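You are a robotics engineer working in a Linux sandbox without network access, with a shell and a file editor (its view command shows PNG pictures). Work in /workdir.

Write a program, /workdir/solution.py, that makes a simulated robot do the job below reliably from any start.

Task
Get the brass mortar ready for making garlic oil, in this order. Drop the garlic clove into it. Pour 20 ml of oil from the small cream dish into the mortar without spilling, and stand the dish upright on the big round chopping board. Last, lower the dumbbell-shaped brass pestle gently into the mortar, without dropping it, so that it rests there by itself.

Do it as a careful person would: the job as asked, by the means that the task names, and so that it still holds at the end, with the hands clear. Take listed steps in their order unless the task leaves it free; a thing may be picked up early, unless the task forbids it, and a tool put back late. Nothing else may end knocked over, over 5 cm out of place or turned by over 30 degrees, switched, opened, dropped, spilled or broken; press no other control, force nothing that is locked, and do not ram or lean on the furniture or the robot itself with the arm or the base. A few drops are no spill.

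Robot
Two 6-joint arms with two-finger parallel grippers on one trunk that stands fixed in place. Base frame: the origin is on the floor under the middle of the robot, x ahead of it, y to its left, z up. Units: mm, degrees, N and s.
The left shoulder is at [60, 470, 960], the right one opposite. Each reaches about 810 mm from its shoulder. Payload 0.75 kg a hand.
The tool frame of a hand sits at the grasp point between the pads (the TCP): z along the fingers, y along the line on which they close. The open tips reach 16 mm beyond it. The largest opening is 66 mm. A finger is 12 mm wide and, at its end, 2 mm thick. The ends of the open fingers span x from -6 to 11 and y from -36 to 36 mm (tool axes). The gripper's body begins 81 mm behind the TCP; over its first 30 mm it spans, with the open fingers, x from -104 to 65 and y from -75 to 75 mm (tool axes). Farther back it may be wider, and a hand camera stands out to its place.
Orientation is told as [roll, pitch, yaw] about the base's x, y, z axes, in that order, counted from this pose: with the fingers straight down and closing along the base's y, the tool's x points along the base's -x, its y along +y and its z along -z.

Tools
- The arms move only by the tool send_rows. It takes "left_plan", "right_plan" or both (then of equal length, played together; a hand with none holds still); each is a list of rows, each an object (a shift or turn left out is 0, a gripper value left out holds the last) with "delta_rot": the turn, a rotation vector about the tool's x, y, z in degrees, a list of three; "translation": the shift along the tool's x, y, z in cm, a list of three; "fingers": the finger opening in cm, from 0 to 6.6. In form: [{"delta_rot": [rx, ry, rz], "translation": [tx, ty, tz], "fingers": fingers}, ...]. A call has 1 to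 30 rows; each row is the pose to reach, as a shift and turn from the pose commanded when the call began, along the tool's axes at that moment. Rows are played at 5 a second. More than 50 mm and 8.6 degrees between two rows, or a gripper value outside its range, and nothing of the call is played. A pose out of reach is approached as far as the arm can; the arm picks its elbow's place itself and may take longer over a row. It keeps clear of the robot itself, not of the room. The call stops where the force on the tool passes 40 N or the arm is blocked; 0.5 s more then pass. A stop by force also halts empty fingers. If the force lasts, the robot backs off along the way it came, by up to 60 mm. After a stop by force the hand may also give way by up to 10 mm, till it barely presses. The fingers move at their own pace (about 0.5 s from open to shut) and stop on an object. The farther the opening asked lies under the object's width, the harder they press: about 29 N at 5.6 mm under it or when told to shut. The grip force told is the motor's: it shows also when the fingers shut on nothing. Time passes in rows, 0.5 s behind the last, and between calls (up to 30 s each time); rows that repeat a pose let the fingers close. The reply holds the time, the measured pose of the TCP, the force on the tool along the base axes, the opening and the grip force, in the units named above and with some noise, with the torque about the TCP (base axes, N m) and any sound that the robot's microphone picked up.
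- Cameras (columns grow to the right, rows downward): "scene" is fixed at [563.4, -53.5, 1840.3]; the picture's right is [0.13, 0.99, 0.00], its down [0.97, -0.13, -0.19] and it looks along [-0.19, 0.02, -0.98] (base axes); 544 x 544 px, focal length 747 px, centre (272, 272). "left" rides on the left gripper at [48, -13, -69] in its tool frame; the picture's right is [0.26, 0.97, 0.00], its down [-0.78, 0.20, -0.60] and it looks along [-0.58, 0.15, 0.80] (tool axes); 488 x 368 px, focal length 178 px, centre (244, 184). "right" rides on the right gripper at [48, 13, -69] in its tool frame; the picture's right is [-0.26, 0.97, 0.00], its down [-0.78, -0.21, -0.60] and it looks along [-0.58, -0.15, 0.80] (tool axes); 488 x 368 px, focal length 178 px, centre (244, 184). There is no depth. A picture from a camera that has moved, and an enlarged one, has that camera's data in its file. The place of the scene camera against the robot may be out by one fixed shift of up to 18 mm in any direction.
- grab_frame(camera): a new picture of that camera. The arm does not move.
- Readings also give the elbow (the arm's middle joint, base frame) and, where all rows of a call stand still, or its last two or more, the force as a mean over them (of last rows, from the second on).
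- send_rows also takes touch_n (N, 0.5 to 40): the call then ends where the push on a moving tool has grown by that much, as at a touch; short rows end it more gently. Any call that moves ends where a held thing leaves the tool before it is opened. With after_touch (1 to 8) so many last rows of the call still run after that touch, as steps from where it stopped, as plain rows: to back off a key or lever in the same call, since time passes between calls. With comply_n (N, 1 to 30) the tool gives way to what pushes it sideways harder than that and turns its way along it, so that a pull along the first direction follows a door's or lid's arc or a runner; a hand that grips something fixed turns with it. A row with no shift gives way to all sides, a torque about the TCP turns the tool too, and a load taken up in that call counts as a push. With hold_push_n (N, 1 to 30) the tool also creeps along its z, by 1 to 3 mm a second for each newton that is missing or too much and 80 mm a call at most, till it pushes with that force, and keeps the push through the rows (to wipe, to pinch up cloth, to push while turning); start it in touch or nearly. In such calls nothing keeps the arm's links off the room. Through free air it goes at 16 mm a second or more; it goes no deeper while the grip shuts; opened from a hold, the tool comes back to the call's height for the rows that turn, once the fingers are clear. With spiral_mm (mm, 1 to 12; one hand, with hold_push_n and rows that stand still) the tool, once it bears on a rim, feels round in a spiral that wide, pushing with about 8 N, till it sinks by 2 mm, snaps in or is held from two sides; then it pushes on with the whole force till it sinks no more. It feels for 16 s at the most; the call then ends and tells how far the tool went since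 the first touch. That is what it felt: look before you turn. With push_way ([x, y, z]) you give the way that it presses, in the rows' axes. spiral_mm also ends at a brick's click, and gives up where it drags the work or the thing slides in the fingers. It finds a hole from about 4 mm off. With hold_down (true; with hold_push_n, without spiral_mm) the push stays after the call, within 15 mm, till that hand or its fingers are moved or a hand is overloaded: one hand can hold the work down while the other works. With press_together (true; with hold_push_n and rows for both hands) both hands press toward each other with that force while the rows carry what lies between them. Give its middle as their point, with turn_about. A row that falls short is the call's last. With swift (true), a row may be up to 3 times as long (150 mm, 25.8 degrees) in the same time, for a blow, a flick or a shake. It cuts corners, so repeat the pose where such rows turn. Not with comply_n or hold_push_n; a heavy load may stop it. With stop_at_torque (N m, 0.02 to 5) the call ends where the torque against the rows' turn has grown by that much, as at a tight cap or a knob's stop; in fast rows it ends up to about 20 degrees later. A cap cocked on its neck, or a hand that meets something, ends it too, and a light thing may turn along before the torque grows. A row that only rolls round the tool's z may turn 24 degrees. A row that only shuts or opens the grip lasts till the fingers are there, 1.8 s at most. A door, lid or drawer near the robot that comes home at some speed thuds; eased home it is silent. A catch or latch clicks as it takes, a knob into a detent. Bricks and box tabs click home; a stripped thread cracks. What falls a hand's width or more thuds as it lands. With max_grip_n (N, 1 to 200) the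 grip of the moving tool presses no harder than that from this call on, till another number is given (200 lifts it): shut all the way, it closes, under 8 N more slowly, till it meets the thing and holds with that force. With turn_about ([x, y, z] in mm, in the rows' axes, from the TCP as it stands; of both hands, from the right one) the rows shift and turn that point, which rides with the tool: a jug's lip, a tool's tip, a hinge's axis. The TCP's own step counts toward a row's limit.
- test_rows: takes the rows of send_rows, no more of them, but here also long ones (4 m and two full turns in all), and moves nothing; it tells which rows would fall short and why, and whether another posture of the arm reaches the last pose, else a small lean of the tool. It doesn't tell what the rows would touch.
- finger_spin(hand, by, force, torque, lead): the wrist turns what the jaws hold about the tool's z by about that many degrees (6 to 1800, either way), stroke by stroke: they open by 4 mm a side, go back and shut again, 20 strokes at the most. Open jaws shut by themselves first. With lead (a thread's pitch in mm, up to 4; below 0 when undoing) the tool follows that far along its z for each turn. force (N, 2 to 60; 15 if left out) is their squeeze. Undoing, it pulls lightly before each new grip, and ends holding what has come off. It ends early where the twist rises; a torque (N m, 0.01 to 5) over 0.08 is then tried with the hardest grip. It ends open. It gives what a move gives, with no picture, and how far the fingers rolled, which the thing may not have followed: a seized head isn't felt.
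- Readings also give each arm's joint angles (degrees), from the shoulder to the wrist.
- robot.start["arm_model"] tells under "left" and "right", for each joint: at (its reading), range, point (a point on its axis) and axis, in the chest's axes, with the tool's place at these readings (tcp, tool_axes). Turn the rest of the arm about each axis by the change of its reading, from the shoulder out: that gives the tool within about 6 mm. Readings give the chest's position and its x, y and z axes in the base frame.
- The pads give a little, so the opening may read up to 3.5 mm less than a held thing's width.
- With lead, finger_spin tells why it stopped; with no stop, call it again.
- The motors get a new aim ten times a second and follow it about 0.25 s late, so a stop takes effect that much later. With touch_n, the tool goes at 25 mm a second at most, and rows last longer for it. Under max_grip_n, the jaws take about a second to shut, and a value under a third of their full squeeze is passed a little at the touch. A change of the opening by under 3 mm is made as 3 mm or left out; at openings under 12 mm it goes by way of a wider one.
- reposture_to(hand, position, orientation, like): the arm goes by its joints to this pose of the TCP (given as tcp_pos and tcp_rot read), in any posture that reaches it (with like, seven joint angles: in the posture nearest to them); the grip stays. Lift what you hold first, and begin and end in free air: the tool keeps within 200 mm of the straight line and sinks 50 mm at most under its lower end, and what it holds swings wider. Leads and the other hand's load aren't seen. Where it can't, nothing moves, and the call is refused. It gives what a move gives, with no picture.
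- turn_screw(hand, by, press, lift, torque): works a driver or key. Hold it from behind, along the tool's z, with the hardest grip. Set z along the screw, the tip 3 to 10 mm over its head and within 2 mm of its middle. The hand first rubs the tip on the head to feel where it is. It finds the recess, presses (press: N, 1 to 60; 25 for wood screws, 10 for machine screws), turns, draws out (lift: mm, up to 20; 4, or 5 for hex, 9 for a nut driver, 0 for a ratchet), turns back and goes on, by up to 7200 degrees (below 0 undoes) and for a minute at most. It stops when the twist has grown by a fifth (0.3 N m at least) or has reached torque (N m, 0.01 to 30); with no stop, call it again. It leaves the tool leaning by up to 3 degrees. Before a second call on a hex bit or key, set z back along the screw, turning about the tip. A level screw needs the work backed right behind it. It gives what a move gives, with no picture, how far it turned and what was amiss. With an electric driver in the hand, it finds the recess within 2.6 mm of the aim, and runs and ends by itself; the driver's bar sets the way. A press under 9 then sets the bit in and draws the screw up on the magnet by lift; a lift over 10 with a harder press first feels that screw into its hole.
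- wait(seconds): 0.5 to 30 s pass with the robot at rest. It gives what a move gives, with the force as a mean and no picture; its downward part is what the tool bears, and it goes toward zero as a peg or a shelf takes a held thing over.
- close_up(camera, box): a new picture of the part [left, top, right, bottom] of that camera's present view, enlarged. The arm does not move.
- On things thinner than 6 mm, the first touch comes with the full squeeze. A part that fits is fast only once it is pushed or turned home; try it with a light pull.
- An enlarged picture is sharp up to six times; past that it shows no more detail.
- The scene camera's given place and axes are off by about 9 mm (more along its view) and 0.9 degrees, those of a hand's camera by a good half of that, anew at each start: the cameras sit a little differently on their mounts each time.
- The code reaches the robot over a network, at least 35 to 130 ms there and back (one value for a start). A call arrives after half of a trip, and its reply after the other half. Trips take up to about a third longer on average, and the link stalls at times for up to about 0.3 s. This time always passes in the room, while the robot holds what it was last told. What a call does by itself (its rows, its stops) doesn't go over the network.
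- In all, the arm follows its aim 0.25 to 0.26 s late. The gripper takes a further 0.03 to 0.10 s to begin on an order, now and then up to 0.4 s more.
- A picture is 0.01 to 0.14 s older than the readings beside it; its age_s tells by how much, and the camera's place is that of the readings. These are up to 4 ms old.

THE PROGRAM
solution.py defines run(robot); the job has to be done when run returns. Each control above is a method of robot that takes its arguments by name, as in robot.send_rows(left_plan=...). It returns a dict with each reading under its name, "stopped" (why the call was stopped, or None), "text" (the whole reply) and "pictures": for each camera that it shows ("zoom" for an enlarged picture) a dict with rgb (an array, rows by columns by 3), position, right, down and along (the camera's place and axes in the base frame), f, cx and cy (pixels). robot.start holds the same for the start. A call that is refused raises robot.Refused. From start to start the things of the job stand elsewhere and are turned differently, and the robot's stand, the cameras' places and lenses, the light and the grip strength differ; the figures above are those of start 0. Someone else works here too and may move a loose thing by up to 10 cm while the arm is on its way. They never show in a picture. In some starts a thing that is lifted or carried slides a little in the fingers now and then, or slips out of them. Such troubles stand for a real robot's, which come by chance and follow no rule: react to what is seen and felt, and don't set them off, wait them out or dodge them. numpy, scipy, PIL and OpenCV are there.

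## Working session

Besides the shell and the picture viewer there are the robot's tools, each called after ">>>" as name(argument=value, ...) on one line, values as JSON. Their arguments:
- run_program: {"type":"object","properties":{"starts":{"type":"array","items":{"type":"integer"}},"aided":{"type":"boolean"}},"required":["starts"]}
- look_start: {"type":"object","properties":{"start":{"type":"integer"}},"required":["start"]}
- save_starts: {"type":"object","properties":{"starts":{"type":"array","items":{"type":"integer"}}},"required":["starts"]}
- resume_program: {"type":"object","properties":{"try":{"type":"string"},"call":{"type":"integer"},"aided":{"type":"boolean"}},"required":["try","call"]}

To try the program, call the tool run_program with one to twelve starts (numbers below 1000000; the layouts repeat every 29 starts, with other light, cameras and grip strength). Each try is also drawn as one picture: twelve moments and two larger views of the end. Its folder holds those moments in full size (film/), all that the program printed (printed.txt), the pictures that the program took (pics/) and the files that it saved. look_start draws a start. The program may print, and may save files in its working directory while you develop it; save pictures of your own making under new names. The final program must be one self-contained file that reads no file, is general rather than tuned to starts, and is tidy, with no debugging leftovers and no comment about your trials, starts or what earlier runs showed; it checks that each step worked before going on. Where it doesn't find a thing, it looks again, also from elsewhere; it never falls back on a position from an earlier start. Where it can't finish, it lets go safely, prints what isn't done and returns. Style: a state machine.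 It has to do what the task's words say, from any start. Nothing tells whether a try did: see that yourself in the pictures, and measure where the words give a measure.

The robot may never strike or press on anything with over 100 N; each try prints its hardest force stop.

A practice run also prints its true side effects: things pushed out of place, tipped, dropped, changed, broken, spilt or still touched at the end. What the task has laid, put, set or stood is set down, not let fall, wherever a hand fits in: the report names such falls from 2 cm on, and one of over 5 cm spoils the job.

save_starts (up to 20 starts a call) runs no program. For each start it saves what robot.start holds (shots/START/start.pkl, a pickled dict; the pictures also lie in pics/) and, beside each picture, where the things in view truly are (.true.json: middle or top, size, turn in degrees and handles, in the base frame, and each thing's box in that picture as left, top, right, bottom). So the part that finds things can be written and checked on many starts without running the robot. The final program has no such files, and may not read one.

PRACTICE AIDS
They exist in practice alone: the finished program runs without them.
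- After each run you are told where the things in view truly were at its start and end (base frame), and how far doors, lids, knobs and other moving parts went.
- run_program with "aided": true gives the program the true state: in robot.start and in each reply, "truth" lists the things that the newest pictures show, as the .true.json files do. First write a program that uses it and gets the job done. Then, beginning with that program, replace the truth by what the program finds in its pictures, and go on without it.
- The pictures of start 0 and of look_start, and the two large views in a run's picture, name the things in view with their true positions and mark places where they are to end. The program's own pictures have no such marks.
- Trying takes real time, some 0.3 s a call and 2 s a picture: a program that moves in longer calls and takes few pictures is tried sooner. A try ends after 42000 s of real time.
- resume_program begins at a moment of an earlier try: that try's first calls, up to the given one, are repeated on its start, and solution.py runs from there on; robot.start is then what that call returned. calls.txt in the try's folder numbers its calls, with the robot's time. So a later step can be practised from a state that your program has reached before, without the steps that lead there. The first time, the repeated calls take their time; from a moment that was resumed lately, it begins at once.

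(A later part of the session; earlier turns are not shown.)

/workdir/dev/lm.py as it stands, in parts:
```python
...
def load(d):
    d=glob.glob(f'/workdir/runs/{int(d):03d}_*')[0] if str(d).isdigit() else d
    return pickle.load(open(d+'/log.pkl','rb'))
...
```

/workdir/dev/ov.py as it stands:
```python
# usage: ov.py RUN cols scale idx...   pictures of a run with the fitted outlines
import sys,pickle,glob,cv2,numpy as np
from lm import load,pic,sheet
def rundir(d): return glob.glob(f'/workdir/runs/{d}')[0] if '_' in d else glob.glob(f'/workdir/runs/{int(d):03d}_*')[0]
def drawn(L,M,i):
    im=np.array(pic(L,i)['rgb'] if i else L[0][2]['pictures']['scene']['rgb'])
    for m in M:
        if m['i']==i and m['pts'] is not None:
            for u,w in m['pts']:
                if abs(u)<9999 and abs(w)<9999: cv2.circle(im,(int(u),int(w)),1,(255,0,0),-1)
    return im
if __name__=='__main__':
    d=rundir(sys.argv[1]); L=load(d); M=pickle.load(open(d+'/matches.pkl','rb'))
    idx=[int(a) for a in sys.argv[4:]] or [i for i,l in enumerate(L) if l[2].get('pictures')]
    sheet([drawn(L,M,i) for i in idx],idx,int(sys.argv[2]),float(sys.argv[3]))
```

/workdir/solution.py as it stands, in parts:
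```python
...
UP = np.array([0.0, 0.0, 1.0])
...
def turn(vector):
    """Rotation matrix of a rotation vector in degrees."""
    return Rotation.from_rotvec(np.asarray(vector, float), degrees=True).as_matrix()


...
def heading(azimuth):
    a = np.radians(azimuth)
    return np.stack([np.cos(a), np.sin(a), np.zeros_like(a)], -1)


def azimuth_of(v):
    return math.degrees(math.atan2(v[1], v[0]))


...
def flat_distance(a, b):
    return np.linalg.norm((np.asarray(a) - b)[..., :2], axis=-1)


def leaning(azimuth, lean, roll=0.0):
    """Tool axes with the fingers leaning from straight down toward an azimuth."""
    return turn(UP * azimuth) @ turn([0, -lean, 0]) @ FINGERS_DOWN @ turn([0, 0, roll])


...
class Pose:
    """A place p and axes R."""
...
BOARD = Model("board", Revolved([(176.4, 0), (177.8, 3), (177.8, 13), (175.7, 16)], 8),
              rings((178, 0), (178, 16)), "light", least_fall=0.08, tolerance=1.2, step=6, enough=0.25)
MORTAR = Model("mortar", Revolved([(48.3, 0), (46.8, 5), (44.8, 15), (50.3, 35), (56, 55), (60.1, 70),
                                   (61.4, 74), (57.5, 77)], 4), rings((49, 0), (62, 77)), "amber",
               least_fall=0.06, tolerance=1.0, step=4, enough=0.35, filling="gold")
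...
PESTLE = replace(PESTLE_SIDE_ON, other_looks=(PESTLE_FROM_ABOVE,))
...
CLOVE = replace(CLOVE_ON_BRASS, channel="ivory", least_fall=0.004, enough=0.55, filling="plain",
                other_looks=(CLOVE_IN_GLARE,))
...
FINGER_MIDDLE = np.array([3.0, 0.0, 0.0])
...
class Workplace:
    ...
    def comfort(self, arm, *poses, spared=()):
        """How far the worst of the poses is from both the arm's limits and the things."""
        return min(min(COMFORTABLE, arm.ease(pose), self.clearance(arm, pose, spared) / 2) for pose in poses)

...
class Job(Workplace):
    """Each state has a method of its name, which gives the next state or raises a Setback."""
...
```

```bash
cd /workdir/dev; cp ../solution.py solution_028.py; cp -r ../src src_v7; python3 ov.py 027_start1008 4 0.8 45 46 66 67; cat > cg1.py <<'E'
from stress import *
from lm import load
L=load('/workdir/runs/026_start66941')
class R: start=L[0][2]; Refused=Exception
job=Job(R); rng=np.random.default_rng(0)
def best(arm,c,skew,leans):
    out=-99
    for end in (0,180):
        for lean in leans:
            az=azimuth_of(c.R[:,0])+end+skew; axes=leaning(az,lean); g=Pose(c.p-axes@(FINGER_MIDDLE+[0,0,13.5]),axes)
            out=max(out,job.comfort(arm,g,g@Pose([0,0,-75]),spared=(CLOVE,BOARD)))
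    return out
OLD=(25,15,5,-5,-15,-25); NEW=OLD+(35,-35)
def setup(mx,my): job.places={MORTAR:Pose([mx,my,866]),BOARD:Pose([mx+40,my+90,850]),PESTLE:Pose([mx+110,my-145,850])}
MS=((445,-105),(495,-55),(545,-55),(545,-5),(545,45))
for m in MS:
    setup(*m)
    print(m,[[round(best(job.left,Pose([m[0]-62+d,m[1]+120-d,874],turn(UP*y)),0,l),1) for y,d in((-88,0),(-100,8),(-113,8),(-76,-8))] for l in (OLD,NEW)])
for name in ('moved','dropped'):
    rows=[]
    while len(rows)<150:
        m=MS[rng.choice(5,p=(.05,.25,.2,.45,.05))]; setup(*m)
        p=np.array([m[0]-62,m[1]+120,874.])+heading(rng.uniform(0,360))*rng.uniform(20,100)
        if flat_distance(p,job.places[MORTAR].p)<66 or flat_distance(p,job.places[BOARD].p)>168: continue
        c=Pose(p,turn(UP*(-88 if name=='moved' else rng.uniform(0,180))))
        rows.append([best(job.left,c,0,OLD)]+[best(a,c,s,NEW) for s in (0,20,-20,90) for a in (job.left,job.right)])
    r=np.array(rows)
    for lab,cols in (('old',[0]),('lean35',[1]),('+right',[1,2]),('left skew',[1,3,5]),('left skew 90',[1,3,5,7]),('both skew',[1,2,3,4,5,6]),('both 90',[1,2,7,8]),('all',range(1,9))):
        b=r[:,list(cols)].max(1); print(name,lab,'>-4: %.2f  >0: %.2f  >4: %.2f'%tuple((b>t).mean() for t in (-4,0,4)))
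E
python3 cg1.py
```

```text
(445, -105) [[12.0, 12.0, 12.0, 12.0], [12.0, 12.0, 12.0, 12.0]]
(495, -55) [[12.0, 12.0, 12.0, 12.0], [12.0, 12.0, 12.0, 12.0]]
(545, -55) [[12.0, np.float64(9.5), np.float64(0.9), 12.0], [12.0, 12.0, np.float64(4.8), 12.0]]
(545, -5) [[12.0, 12.0, np.float64(8.7), 12.0], [12.0, 12.0, np.float64(11.7), 12.0]]
(545, 45) [[12.0, 12.0, 12.0, 12.0], [12.0, 12.0, 12.0, 12.0]]
moved old >-4: 0.98  >0: 0.95  >4: 0.91
moved lean35 >-4: 0.99  >0: 0.97  >4: 0.93
moved +right >-4: 0.99  >0: 0.97  >4: 0.93
moved left skew >-4: 1.00  >0: 1.00  >4: 0.97
moved left skew 90 >-4: 1.00  >0: 1.00  >4: 0.97
moved both skew >-4: 1.00  >0: 1.00  >4: 0.97
moved both 90 >-4: 1.00  >0: 0.99  >4: 0.95
moved all >-4: 1.00  >0: 1.00  >4: 0.97
dropped old >-4: 0.89  >0: 0.82  >4: 0.75
dropped lean35 >-4: 0.91  >0: 0.83  >4: 0.76
dropped +right >-4: 0.91  >0: 0.85  >4: 0.77
dropped left skew >-4: 0.95  >0: 0.93  >4: 0.91
dropped left skew 90 >-4: 1.00  >0: 0.98  >4: 0.96
dropped both skew >-4: 0.95  >0: 0.93  >4: 0.91
dropped both 90 >-4: 0.99  >0: 0.96  >4: 0.92
dropped all >-4: 1.00  >0: 0.98  >4: 0.96
```

View /workdir/dev/m.png

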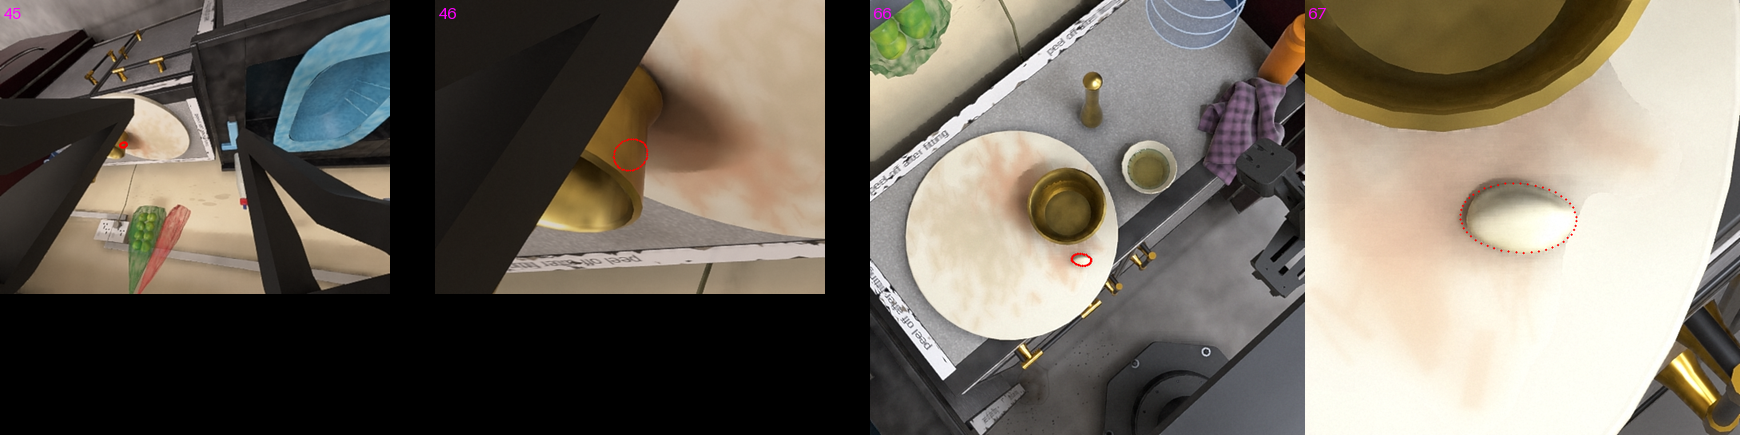

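```bash
cd /workdir; cmp solution.py dev/solution_028.py && echo same; wc -l src/*.py solution.py; cat src/c_job.py
```

```text
same
   585 src/a_core.py
   248 src/b_arm.py
   587 src/c_job.py
  1420 solution.py
  2840 total


# -------------------------------------------------------------------------------- workplace

USUAL_WORKTOP = Pose([550, 0, 850])
MOVED_AT_MOST = 140.0
LOOKOUTS = ((50, 380, 170), (22, 340, 170), (58, 480, 150))
COMFORTABLE, FAIR = 12.0, 8.0


def around(model, pose, margin=1.3):
    """Points that frame a thing for an enlarged picture."""
    middle = model.hull.mean(0)
    return pose.outer(middle + (model.hull - middle) * margin)


class Workplace:
    """Knows where the things are, looks for them, and takes the hands round them."""

    def __init__(self, robot):
        self.left, self.right = Arm(robot, "left"), Arm(robot, "right")
        self.scene = Camera(robot, "scene")
        self.places = {}

    def other(self, arm):
        return self.right if arm is self.left else self.left

    def ground(self, model, points):
        """The height of a thing that rests at these points, on the board or beside it."""
        board = self.places[BOARD].p
        return board[2] - model.foot + BOARD.top * (flat_distance(points, board) < BOARD.radius)

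    def free_ground(self, model, points):
        """The same, but NaN where the mortar or the dish stands."""
        heights = self.ground(model, points)
        for other in {MORTAR, DISH} & set(self.places) if model in (CLOVE, PESTLE) else ():
            heights[flat_distance(points, self.places[other].p) < other.radius] = math.nan
        return heights

    def spot(self, camera, model, guess, reach):
        """Seeks a thing in a camera's whole picture and makes sure of it in an enlarged one."""
        rough = [guess]
        if reach > 15:
            view, ground = camera.view(), None if model is BOARD else partial(self.free_ground, model)
            rough = [pose for merit, pose in matches(view, model, guess, reach, ground)
                     if merit > 0.33 and (model is not CLOVE or view.frames(pose.outer(model.hull)))]
        sure = (find(camera.view(around(model, pose)), model, [pose], 12) for pose in rough[:3])
        return next(filter(None, sure), None)

    def remember(self, camera, model, pose):
        if camera is self.scene and model is not BOARD:
            pose = Pose([*pose.p[:2], self.ground(model, pose.p)], pose.upright().R)
        elif camera is not self.scene and model is not CLOVE:
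            pose = camera.level(pose)
        self.places[model] = pose.upright()
        return self.places[model]

    def search(self, model, arm, cameras=None, reaches=(500,)):
        """Seeks a thing all over the worktop, from one lookout of a free arm after another."""
        guess = self.places.get(BOARD, USUAL_WORKTOP)
        scout = self.other(arm) if arm.held else arm
        for reach, lookout in itertools.product(reaches, (None, *LOOKOUTS)):
            if lookout:
                self.travel(scout, scout.post(*lookout))
            for camera in cameras or (self.scene, scout):
                pose = self.spot(camera, model, guess, reach)
                if pose:
                    self.remember(camera, model, pose)
                    if scout is not arm:
                        self.park(scout)
                    return self.places[model]
        raise Setback(f"the {model.name} is nowhere to be seen")

    def place(self, model, arm):
        return self.places.get(model) or self.search(model, arm)

    def recheck(self, model, arm):
        """A thing's place as the scene camera shows it now, else as it was last seen."""
        before = self.place(model, arm)
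        pose = (self.spot(self.scene, model, before, 15)
                or self.spot(self.scene, model, before, MOVED_AT_MOST))
        return self.remember(self.scene, model, pose) if pose else before

    def sight(self, arm, model, reach=12):
        """Fits a thing anew by a hand's camera; it is a setback if it is not about where it was."""
        before = self.places[model]
        pose = self.spot(arm, model, before, reach) or self.spot(arm, model, before, MOVED_AT_MOST)
        if not pose:
            del self.places[model]
            raise Setback(f"the {model.name} is not to be seen where it was")
        if flat_distance(self.remember(arm, model, pose).p, before.p) > reach + 8:
            raise Setback(f"the {model.name} has been moved")
        return self.places[model]

    def clearance(self, arm, pose, spared):
        """The gap between a hand at this pose, with its load, and the things not spared."""
        points = pose.outer(np.vstack([HAND_BODY, grid([3], [-33, 0, 33], [16, -30])]))
        if arm.held:
            points = np.vstack([points, (pose @ arm.in_hand).outer(arm.held.hull)])
        return min((np.maximum(flat_distance(points, place.p) - model.radius,
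                               points[:, 2] - place.p[2] - model.top).min()
                    for model, place in self.places.items() if model not in spared), default=math.inf)

    def comfort(self, arm, *poses, spared=()):
        """How far the worst of the poses is from both the arm's limits and the things."""
        return min(min(COMFORTABLE, arm.ease(pose), self.clearance(arm, pose, spared) / 2) for pose in poses)

    def travel(self, arm, goal, tolerance=None, **options):
        """Goes to the goal by the simplest comfortable one of some ways round the things."""
        start = arm.pose
        back = -heading(arm.bearing((start.p + goal.p) / 2))
        top = max(start.p[2], goal.p[2])
        ways = [[goal]]
        for away, up, shares in itertools.product((0, 50, 100), (0, 45, 90), ((0.5,), (0, 0.6), (0.4, 1), (0, 1))):
            stops = [start.toward(goal, share).shifted(back * away) for share in shares]
            ways.append([Pose([*stop.p[:2], top + up], stop.R) for stop in stops] + [goal])

        def cost(way):
            total = 0.0
            for a, b in zip([start] + way, way):
                length = np.linalg.norm(b.p - a.p) + 20
                for share in (np.arange(7) + 0.5) / 7:
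                    total += length * (1 + (COMFORTABLE - self.comfort(arm, a.toward(b, share))) ** 2 / 15)
            return total

        for pose in min(ways, key=cost)[:-1]:
            arm.go(pose, **options)
        arm.go(goal, tolerance, **options)

    def park(self, arm):
        self.travel(arm, arm.post(27, 270, 170))

    def back_off(self, arm):
        """Draws an empty hand up and away from whatever it is near."""
        if arm.pose.p[2] < self.places.get(BOARD, USUAL_WORKTOP).p[2] + 170:
            arm.go(arm.pose.shifted(UP * 45 - arm.pose.axis * 25), speed=50)
            arm.go(arm.pose.shifted(UP * 30 - arm.pose.axis * 50), speed=80)

    def put_back(self, arm):
        """Sets a hand's load down where it was taken."""
        spot = arm.taken_at
        self.travel(arm, arm.carrying(spot.shifted(UP * 25)), 8, speed=50, turn_speed=12)
        arm.touch_down()
        arm.release(min(arm.opening + 35, FULL_OPENING))

    def reach_for(self, arm, model, grips, standoff, stages):
        """Brings the open fingers round a thing by the first comfortable grip, looking on the way."""
        def start_of(grip):
            goal = grip(self.places[model])
            return goal @ Pose([0, 0, -stages[0][0]]), goal.shifted(UP * standoff[1] - goal.axis * standoff[0])

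        grip = max(grips, key=lambda grip: self.comfort(arm, grip(self.places[model]), *start_of(grip),
                                                        spared=(model, BOARD)))
        self.travel(arm, start_of(grip)[1], fingers=FULL_OPENING)
        arm.calibrate()
        self.sight(arm, model, 30)
        for back, opening in stages:
            arm.go(grip(self.places[model]) @ Pose([0, 0, -back]), 2.5 + back / 12, speed=70, fingers=opening)
            self.sight(arm, model)
        if np.linalg.norm(grip(self.places[model]).p - arm.pose.p) > 3.5:
            arm.go(grip(self.places[model]), 2.5, speed=40)
            self.sight(arm, model)
        return self.places.pop(model)


# -------------------------------------------------------------------------------------- job

RETRIES = 5
DOSE, DOSE_SLACK = 20.0, 1.7
GAUGE_SCALE = 0.95
DISH_LEAN = 29.5


def clove_grip(azimuth, lean, clove):
    """Fingers on both flanks of the clove, their tips just off the surface it lies on."""
    axes = leaning(azimuth + np.clip(wrapped(azimuth_of(clove.R[:, 0]) - azimuth, 180), -20, 20), lean)
    return Pose(clove.p - axes @ (FINGER_MIDDLE + [0, 0, 13.5]), axes)


def dish_grip(azimuth, dish):
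    """A pinch on the near wall, slanted a little so that the camera looks into the dish."""
    axes = leaning(azimuth, DISH_LEAN, 90) @ turn([0, 12, 0])
    return Pose(dish.p - heading(azimuth) * 45 - axes @ (FINGER_MIDDLE + [0, 0, 1.5]), axes)


def pestle_grip(azimuth, lean, pestle):
    """Fingers round the shaft, above its centre of weight and under the knob."""
    axes = leaning(azimuth, lean)
    return Pose(pestle.p + UP * 112 - axes @ (FINGER_MIDDLE + [0, 0, 3]), axes)


def tilt_that_leaves(volume):
    tilts = np.arange(60.0, 0, -1)
    left = [Oil.brimming(turn([tilt, 0, 0]) @ UP).volume for tilt in tilts]
    return float(np.interp(volume, left, tilts))


def nearest_first(reach, step):
    return sorted(steps(reach, step), key=abs)


@dataclass
class PouringWay:
    """Where the hand points, to which side of that the oil runs, and how far short of the middle."""
    azimuth: float
    side: float
    short: float


class State(Enum):
    SURVEY = "find the things"
    PICK_CLOVE = "pick up the clove"
    DROP_CLOVE = "drop the clove into the mortar"
    CHECK_CLOVE = "see the clove in the mortar"
    PICK_DISH = "pick up the dish"
    POUR = "pour the oil into the mortar"
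    SET_DISH = "stand the dish on the board"
    CHECK_DISH = "see the dish on the board"
    PICK_PESTLE = "pick up the pestle"
    SET_PESTLE = "lower the pestle into the mortar"
    CHECK_PESTLE = "see the pestle rest in the mortar"
    DONE = ""


WHILE_HOLDING = {CLOVE: State.DROP_CLOVE, DISH: State.POUR, PESTLE: State.SET_PESTLE}
WITH_EMPTY_HANDS = {State.DROP_CLOVE: State.CHECK_CLOVE, State.CHECK_CLOVE: State.PICK_CLOVE,
                    State.POUR: State.PICK_DISH, State.SET_DISH: State.CHECK_DISH,
                    State.CHECK_DISH: State.PICK_DISH, State.SET_PESTLE: State.CHECK_PESTLE,
                    State.CHECK_PESTLE: State.PICK_PESTLE}


class Job(Workplace):
    """Each state has a method of its name, which gives the next state or raises a Setback."""

    def __init__(self, robot):
        super().__init__(robot)
        self.troubles = (Setback, robot.Refused)
        self.clove_inside = None
        self.oil_poured, self.oil_left, self.tilt_bias, self.oil_ups = 0.0, None, 0.0, []

    def work(self):
        state, setbacks = State.SURVEY, Counter()
        while state is not State.DONE:
            try:
                state = getattr(self, state.name.lower())()
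            except self.troubles as trouble:
                print(f"Could not {state.value}: {trouble}.")
                setbacks[state] += 1
                if setbacks[state] > RETRIES:
                    return self.give_up(state)
                state = self.recover(state)
        print(f"Done: the mortar holds the clove, {self.oil_poured:.1f} ml of oil and the pestle.")

    def recover(self, state):
        """The state to go on from after a setback."""
        held = self.left.held or self.right.held
        if held:
            return WHILE_HOLDING[held]
        for arm in (self.left, self.right):
            with suppress(*self.troubles):
                self.back_off(arm)
        return WITH_EMPTY_HANDS.get(state, state)

    def give_up(self, state):
        for arm in (self.left, self.right):
            for _ in range(2):
                with suppress(*self.troubles):
                    if arm.held:
                        self.put_back(arm)
                    self.back_off(arm)
        states = list(State)
        print("Not done:", "; ".join(left.value for left in states[states.index(state):-1]) + ".")

    def survey(self):
        for model in (BOARD, MORTAR, DISH, PESTLE):
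            self.place(model, self.right)
        arm, mortar = self.left, self.places[MORTAR]
        azimuth = arm.bearing(mortar.p)
        self.travel(arm, Pose(mortar.p - heading(azimuth) * 190 + UP * 165, leaning(azimuth, 15)),
                    fingers=FULL_OPENING)
        arm.calibrate()
        mortar = self.recheck(MORTAR, arm)
        shift = self.sight(arm, MORTAR, 60).p - mortar.p
        self.scene.shift += shift
        for model in (BOARD, DISH, PESTLE):
            self.places[model] = self.places[model].shifted(shift)
        return State.PICK_CLOVE

    # -- the clove

    def pick_clove(self):
        arm = self.left
        clove = self.search(CLOVE, arm, (arm, self.scene), (BOARD.radius - 25, BOARD.radius + MOVED_AT_MOST))
        along = azimuth_of(clove.R[:, 0])
        ends = sorted((along, along + 180), key=lambda end: abs(wrapped(end - arm.bearing(clove.p))))
        grips = [partial(clove_grip, end, lean) for end in ends for lean in (25, 15, 5, -5, -15, -25)]
        arm.grasp(CLOVE, self.reach_for(arm, CLOVE, grips, (75, 0), [(30, 50), (0, 50)]), 7)
        arm.go(arm.pose.shifted(UP * 90), 12, speed=80)
        return State.DROP_CLOVE

    def drop_clove(self):
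        arm = self.left
        azimuth = arm.bearing(self.place(MORTAR, arm).p)

        def over(lean, beyond, height):
            point = self.places[MORTAR].p + heading(azimuth) * beyond + UP * (MORTAR.top + height)
            return Pose(point - leaning(azimuth, lean) @ arm.in_hand.p, leaning(azimuth, lean))

        stages = (-55, 65), (-10, 35), (15, 6)
        lean = max(range(33, 58, 3), key=lambda lean: self.comfort(
            arm, *[over(lean, *stage) for stage in stages], spared=(MORTAR,)))
        self.travel(arm, over(lean, *stages[0]), 12)
        self.sight(arm, MORTAR, 30)
        arm.go(over(lean, *stages[1]), 6, speed=80)
        self.sight(arm, MORTAR)
        arm.go(over(lean, *stages[2]), 4, speed=60)
        arm.release(34)
        arm.go(arm.pose.shifted(UP * 60 - heading(azimuth) * 30), speed=100)
        return State.CHECK_CLOVE

    def look_inside(self, camera):
        """Notes where the clove lies in the mortar; tells whether it was seen there."""
        view = camera.view(around(MORTAR, self.places[MORTAR], 1.2))
        mortar = find(view, MORTAR, [self.places[MORTAR]], 15)
        clove = mortar and find(view, CLOVE_ON_BRASS, [mortar @ Pose(UP * (MORTAR_FLOOR - CLOVE.foot))], 33)
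        if clove:
            self.clove_inside = clove.shifted(-mortar.p)
        return bool(clove)

    def check_clove(self):
        arm = self.left
        mortar = self.place(MORTAR, arm)
        azimuth = arm.bearing(mortar.p)
        above = mortar.p - heading(azimuth) * 25 + UP * 140
        views = [Pose(above, leaning(azimuth, lean, -90)) @ Pose([-15, 0, 0]) for lean in (35, 42, 49)]
        self.travel(arm, max(views, key=partial(self.comfort, arm)), fingers=FULL_OPENING)
        seen = self.look_inside(arm)
        self.park(arm)
        self.recheck(MORTAR, arm)
        if seen or self.look_inside(self.scene):
            return State.PICK_DISH
        raise Setback("the clove is not in the mortar")

    # -- the oil

    def pick_dish(self):
        arm = self.right
        self.recheck(PESTLE, arm)
        bearing = arm.bearing(self.recheck(DISH, arm).p)
        grips = [partial(dish_grip, bearing + turned) for turned in np.arange(-25, 50, 5)]
        dish = self.reach_for(arm, DISH, grips, (80, 40), [(45, FULL_OPENING), (20, 26), (0, 26)])
        arm.grasp(DISH, dish, FULL_GRIP)
        self.oil_left = None
        self.feel_dish()
        for rise in (45, 60):
            arm.go(arm.carrying(arm.load.upright().shifted(UP * rise)), 12, speed=40, turn_speed=10)
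            self.feel_dish()
        for neighbour in (PESTLE, MORTAR):
            self.recheck(neighbour, arm)
        return State.POUR

    def feel_dish(self):
        """Looks how the dish lies in the fingers; gives the picture if it shows that clearly."""
        arm = self.right
        view = arm.view(around(DISH, arm.load, 1.15), with_load=True)
        dish = find(view, HELD_DISH, [arm.load.turned(turn(arm.pose.axis * twist), arm.pose.p)
                                      for twist in (0, -11, 11)], 6)
        if dish:
            arm.in_hand = arm.pose.inverse() @ dish
        return dish and view

    def measure_oil(self):
        """The volume in the held dish once three looks agree on it; sets the hand level by it too."""
        arm, volumes = self.right, []
        for _ in range(8):
            arm.wait(1.2)
            view = self.feel_dish()
            oil = view and gauge(view, arm.load)
            if oil:
                self.oil_ups.append(arm.read.R @ arm.in_hand.R @ oil.up)
                arm.levelling = aligning(np.mean(self.oil_ups, 0), UP)
                volumes.append(oil.volume)
                agreeing = [volume for volume in volumes if abs(volume - np.median(volumes)) < 0.8]
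                if len(agreeing) >= 3:
                    return np.mean(agreeing)
        raise Setback("the level of the oil is not clear")

    def level_dish(self, azimuth):
        """The held dish's axes when it is upright and lies toward this azimuth from the fingers."""
        dish = (Pose(R=leaning(0, DISH_LEAN, 90)) @ self.right.in_hand).upright()
        return turn(UP * (azimuth - azimuth_of(dish.p))) @ dish.R

    def pouring_pose(self, way, tilt):
        """The hand's pose with the dish tilted and its lip over the mortar."""
        arm, mortar = self.right, self.places[MORTAR]
        toward = heading(way.azimuth + way.side)
        dish = Pose(-toward * LIP_RADIUS, self.level_dish(way.azimuth))
        dish = dish.turned(turn(np.cross(UP, toward) * tilt), np.zeros(3))
        lift = MORTAR.top + 14 - dish.outer(DISH.hull)[:, 2].min()
        lip = mortar.p + toward * 4 - heading(arm.bearing(mortar.p)) * way.short + UP * lift
        return arm.carrying(dish.shifted(lip))

    def gauging_pose(self, way):
        """The hand's pose with the dish level and a little clear of where it pours."""
        return self.right.swung(self.pouring_pose(replace(way, short=2 * way.short), 0).shifted(UP * 35), 15)

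    def tip(self, way, tilt):
        """Tilts the dish till no more runs out and rights it again; gives the tilt reached."""
        arm = self.right
        arm.glide(self.pouring_pose(way, tilt - 12).shifted(UP * 10), speed=40, turn_speed=12)
        self.feel_dish()
        arm.glide(self.pouring_pose(way, tilt - 2), speed=30, turn_speed=6)
        for _ in range(5):
            if angle_between(arm.load.axis, UP) > tilt - 0.25:
                break
            arm.glide(self.pouring_pose(way, tilt), speed=20, turn_speed=3)
        arm.wait(2)
        reached = angle_between(arm.load.axis, UP)
        arm.glide(self.pouring_pose(way, tilt - 12).shifted(UP * 10), speed=40, turn_speed=12)
        return reached

    def pour(self):
        if self.oil_poured > DOSE - DOSE_SLACK:
            return State.SET_DISH
        arm = self.right
        bearing = arm.bearing(self.place(MORTAR, arm).p)
        ways = [PouringWay(bearing + turned, side, short)
                for short in (0, 7, 14, 21) for side in (90, 75, 105) for turned in nearest_first(40, 5)]
        way = max(ways, key=lambda way: min(FAIR, self.comfort(
            arm, self.gauging_pose(way), self.pouring_pose(way, 10), self.pouring_pose(way, 33), spared=(MORTAR,))))
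        self.travel(arm, self.gauging_pose(way), speed=70, turn_speed=15)
        self.feel_dish()
        self.sight(arm, MORTAR, 30)
        reached, self.oil_ups = None, []
        for tips in range(10):
            arm.go(self.gauging_pose(way), 12, speed=40, turn_speed=12)
            self.sight(arm, MORTAR)
            before, self.oil_left = self.oil_left, self.measure_oil()
            run_out = 0 if before is None else before - self.oil_left
            self.oil_poured += run_out * GAUGE_SCALE
            if self.oil_poured > DOSE - DOSE_SLACK:
                return State.SET_DISH
            if reached:
                surprise = reached - tilt_that_leaves(self.oil_left) - self.tilt_bias
                self.tilt_bias += surprise / tips if run_out > 1 else 0.6
            portion = 0.7 * (DOSE - self.oil_poured) / GAUGE_SCALE
            reached = self.tip(way, tilt_that_leaves(self.oil_left - portion) + self.tilt_bias)
        raise Setback("too little oil has run out")

    def set_dish(self):
        arm = self.right
        board, mortar = self.places[BOARD], self.place(MORTAR, arm)

        def over(spot, turned, height):
            return arm.carrying(Pose(spot + UP * height, self.level_dish(arm.bearing(spot) + turned)))

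        spots = np.vstack([ring(radius, 0, 72)[0] for radius in (40, 70, 95, 110, 120, 130, 140)]) + board.p
        spots[:, 2] = mortar.p[2] - self.ground(MORTAR, mortar.p) + self.ground(DISH, board.p)
        spots = spots[flat_distance(spots, mortar.p) > MORTAR.radius + DISH.radius + 10]
        way = max(itertools.product(spots, nearest_first(20, 10)),
                  key=lambda way: min(FAIR, self.comfort(arm, over(*way, 20), spared=(BOARD,))))
        self.travel(arm, over(*way, 45), speed=70, turn_speed=15)
        self.feel_dish()
        arm.go(over(*way, 18), 5, speed=40, turn_speed=15)
        self.feel_dish()
        arm.touch_down()
        self.feel_dish()
        if abs(arm.load.p[2] - way[0][2]) > 15:
            raise Setback("the dish has not come to rest at the height of the board")
        self.places[DISH] = arm.load.upright()
        arm.release(38)
        arm.go(arm.swung(arm.pose, 60).shifted(-arm.pose.axis * 15), speed=50)
        return State.CHECK_DISH

    def check_dish(self):
        arm = self.right
        guess = self.places.get(DISH)
        dish = guess and self.spot(arm, DISH_ON_PALE, guess, 12)
        self.park(arm)
        dish = dish or self.spot(self.scene, DISH_ON_PALE, self.places[BOARD], BOARD.radius)
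        if not dish or flat_distance(dish.p, self.places[BOARD].p) > BOARD.radius - 20:
            self.places.pop(DISH, None)
            raise Setback("the dish is not standing on the board")
        self.places[DISH] = dish
        return State.PICK_PESTLE

    # -- the pestle

    def watch_mortar(self):
        """Has the left hand look at the mortar from the side; gives how far it is from where it was."""
        arm = self.left
        before = self.place(MORTAR, self.right)
        azimuth = arm.bearing(before.p)
        post = Pose(before.p - heading(azimuth) * 170 + UP * 140, leaning(azimuth, 48))
        if np.linalg.norm(post.p - arm.pose.p) > 60:
            self.travel(arm, post, fingers=FULL_OPENING)
        return self.sight(arm, MORTAR, 40).p - before.p

    def pick_pestle(self):
        arm = self.right
        mortar = self.recheck(MORTAR, arm)
        self.look_inside(self.scene)
        azimuth = arm.bearing(mortar.p)
        short = mortar.shifted(UP * 45 - heading(azimuth) * 140)
        self.travel(arm, max((pestle_grip(azimuth, lean, short) for lean in (55, 50, 45, 40)),
                             key=partial(self.comfort, arm)), fingers=FULL_OPENING)
        mortar = self.sight(arm, MORTAR, 30)
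        self.left.shift -= self.watch_mortar()
        self.places[MORTAR] = mortar
        pestle = self.recheck(PESTLE, arm)

        def ease(way):
            return min(18, *(arm.ease(pestle_grip(arm.bearing(end.p) + way[0], way[1], end))
                             for end in (pestle, mortar.shifted(UP * MORTAR_FLOOR))))

        ways = sorted(itertools.product((0, -10, -20, 10, -30, 20), range(47, 69, 3)), key=ease, reverse=True)
        grips = [partial(pestle_grip, arm.bearing(pestle.p) + turned, lean) for turned, lean in ways[:12]]
        pestle = self.reach_for(arm, PESTLE, grips, (110, 0), [(50, FULL_OPENING), (0, FULL_OPENING)])
        arm.grasp(PESTLE, pestle, 7, FULL_GRIP)
        return State.SET_PESTLE

    def watch_pestle(self):
        """Looks from the side how the pestle hangs; between flat pads it cannot have gone sideways."""
        arm = self.right
        self.watch_mortar()
        across = arm.pose.R[:, 1]
        guesses = [arm.load.turned(turn(across * twist), arm.pose.p).shifted(UP * slid)
                   for twist in (0, -12, 12) for slid in (0, -10, 10, -20)]
        seen = find(self.left.view(around(PESTLE, arm.load, 1.6)), HELD_PESTLE, guesses, 12)
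        if seen and abs((seen.p - arm.load.p) @ across) < 25:
            twist = turn_vector(aligning(arm.load.axis, seen.axis)) @ across
            foot = seen.p - across * ((seen.p - arm.load.p) @ across)
            arm.in_hand = arm.pose.inverse() @ Pose(foot, turn(across * twist) @ arm.load.R)

    def pestle_spot(self):
        """The place on the mortar's floor nearest to its middle that keeps clear of the clove."""
        clove = self.clove_inside.outer(grid([-7, 0, 7], [0], [0]))
        offset = max(rings((0, 0), (4, 0), (8, 0), (12, 0)), key=lambda at: min(flat_distance(clove, at).min(), 37))
        return self.places[MORTAR].p + offset + UP * MORTAR_FLOOR

    def set_pestle(self):
        arm = self.right
        self.watch_mortar()
        clear = MORTAR.top - MORTAR_FLOOR + 32

        def over(height, turned=0):
            spot = self.pestle_spot()
            axes = turn(UP * (arm.bearing(spot) - arm.bearing(arm.load.p) + turned)) @ arm.load.upright().R
            return arm.carrying(arm.swung(Pose(spot, axes), height))

        arm.lift(self.pestle_spot()[2] + clear + 12 - arm.load.p[2])
        poses = [over(clear, turned) for turned in nearest_first(90, 5)]
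        arm.go(max(poses, key=lambda pose: min(COMFORTABLE, arm.ease(pose))), speed=70, turn_speed=20)
        self.watch_pestle()
        arm.go(over(clear - 20), 9, speed=50)
        self.watch_pestle()
        arm.go(over(22), 6, speed=50)
        arm.touch_down()
        if arm.load.p[2] - self.pestle_spot()[2] > 30:
            raise Setback("the pestle has not gone down into the mortar")
        arm.release(FULL_OPENING)
        arm.go(arm.swung(arm.pose, 30).shifted(-heading(azimuth_of(arm.pose.axis)) * 130), speed=60)
        return State.CHECK_PESTLE

    def handle_seen(self, arm):
        """Whether a hand's camera shows the pestle's handle rising out of the mortar, upright or leaning."""
        mortar = self.spot(arm, MORTAR, self.places[MORTAR], 40) or self.places[MORTAR]
        view = arm.view(mortar.outer(rings((125, 40), (50, 200))))
        view.mask(mortar.outer(MORTAR.hull))
        feet = [Pose(UP * MORTAR_FLOOR)]
        feet += [Pose(heading(azimuth) * out + UP * height, turn(heading(azimuth + 90) * lean))
                 for lean, out, height in ((36, 0, 24), (52, -30, 27)) for azimuth in range(0, 360, 20)]
        handles = (find(view, HANDLE, [mortar @ foot @ Pose(UP * HANDLE_START)], 21) for foot in feet)
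        return any(handle and flat_distance(handle.p, mortar.p) < MORTAR.radius + 10 for handle in handles)

    def check_pestle(self):
        self.watch_mortar()
        seen = self.handle_seen(self.left) or self.handle_seen(self.right)
        for arm in (self.right, self.left):
            self.park(arm)
        if not seen:
            raise Setback("the pestle is not in the mortar")
        return State.DONE


def run(robot):
    Job(robot).work()
```

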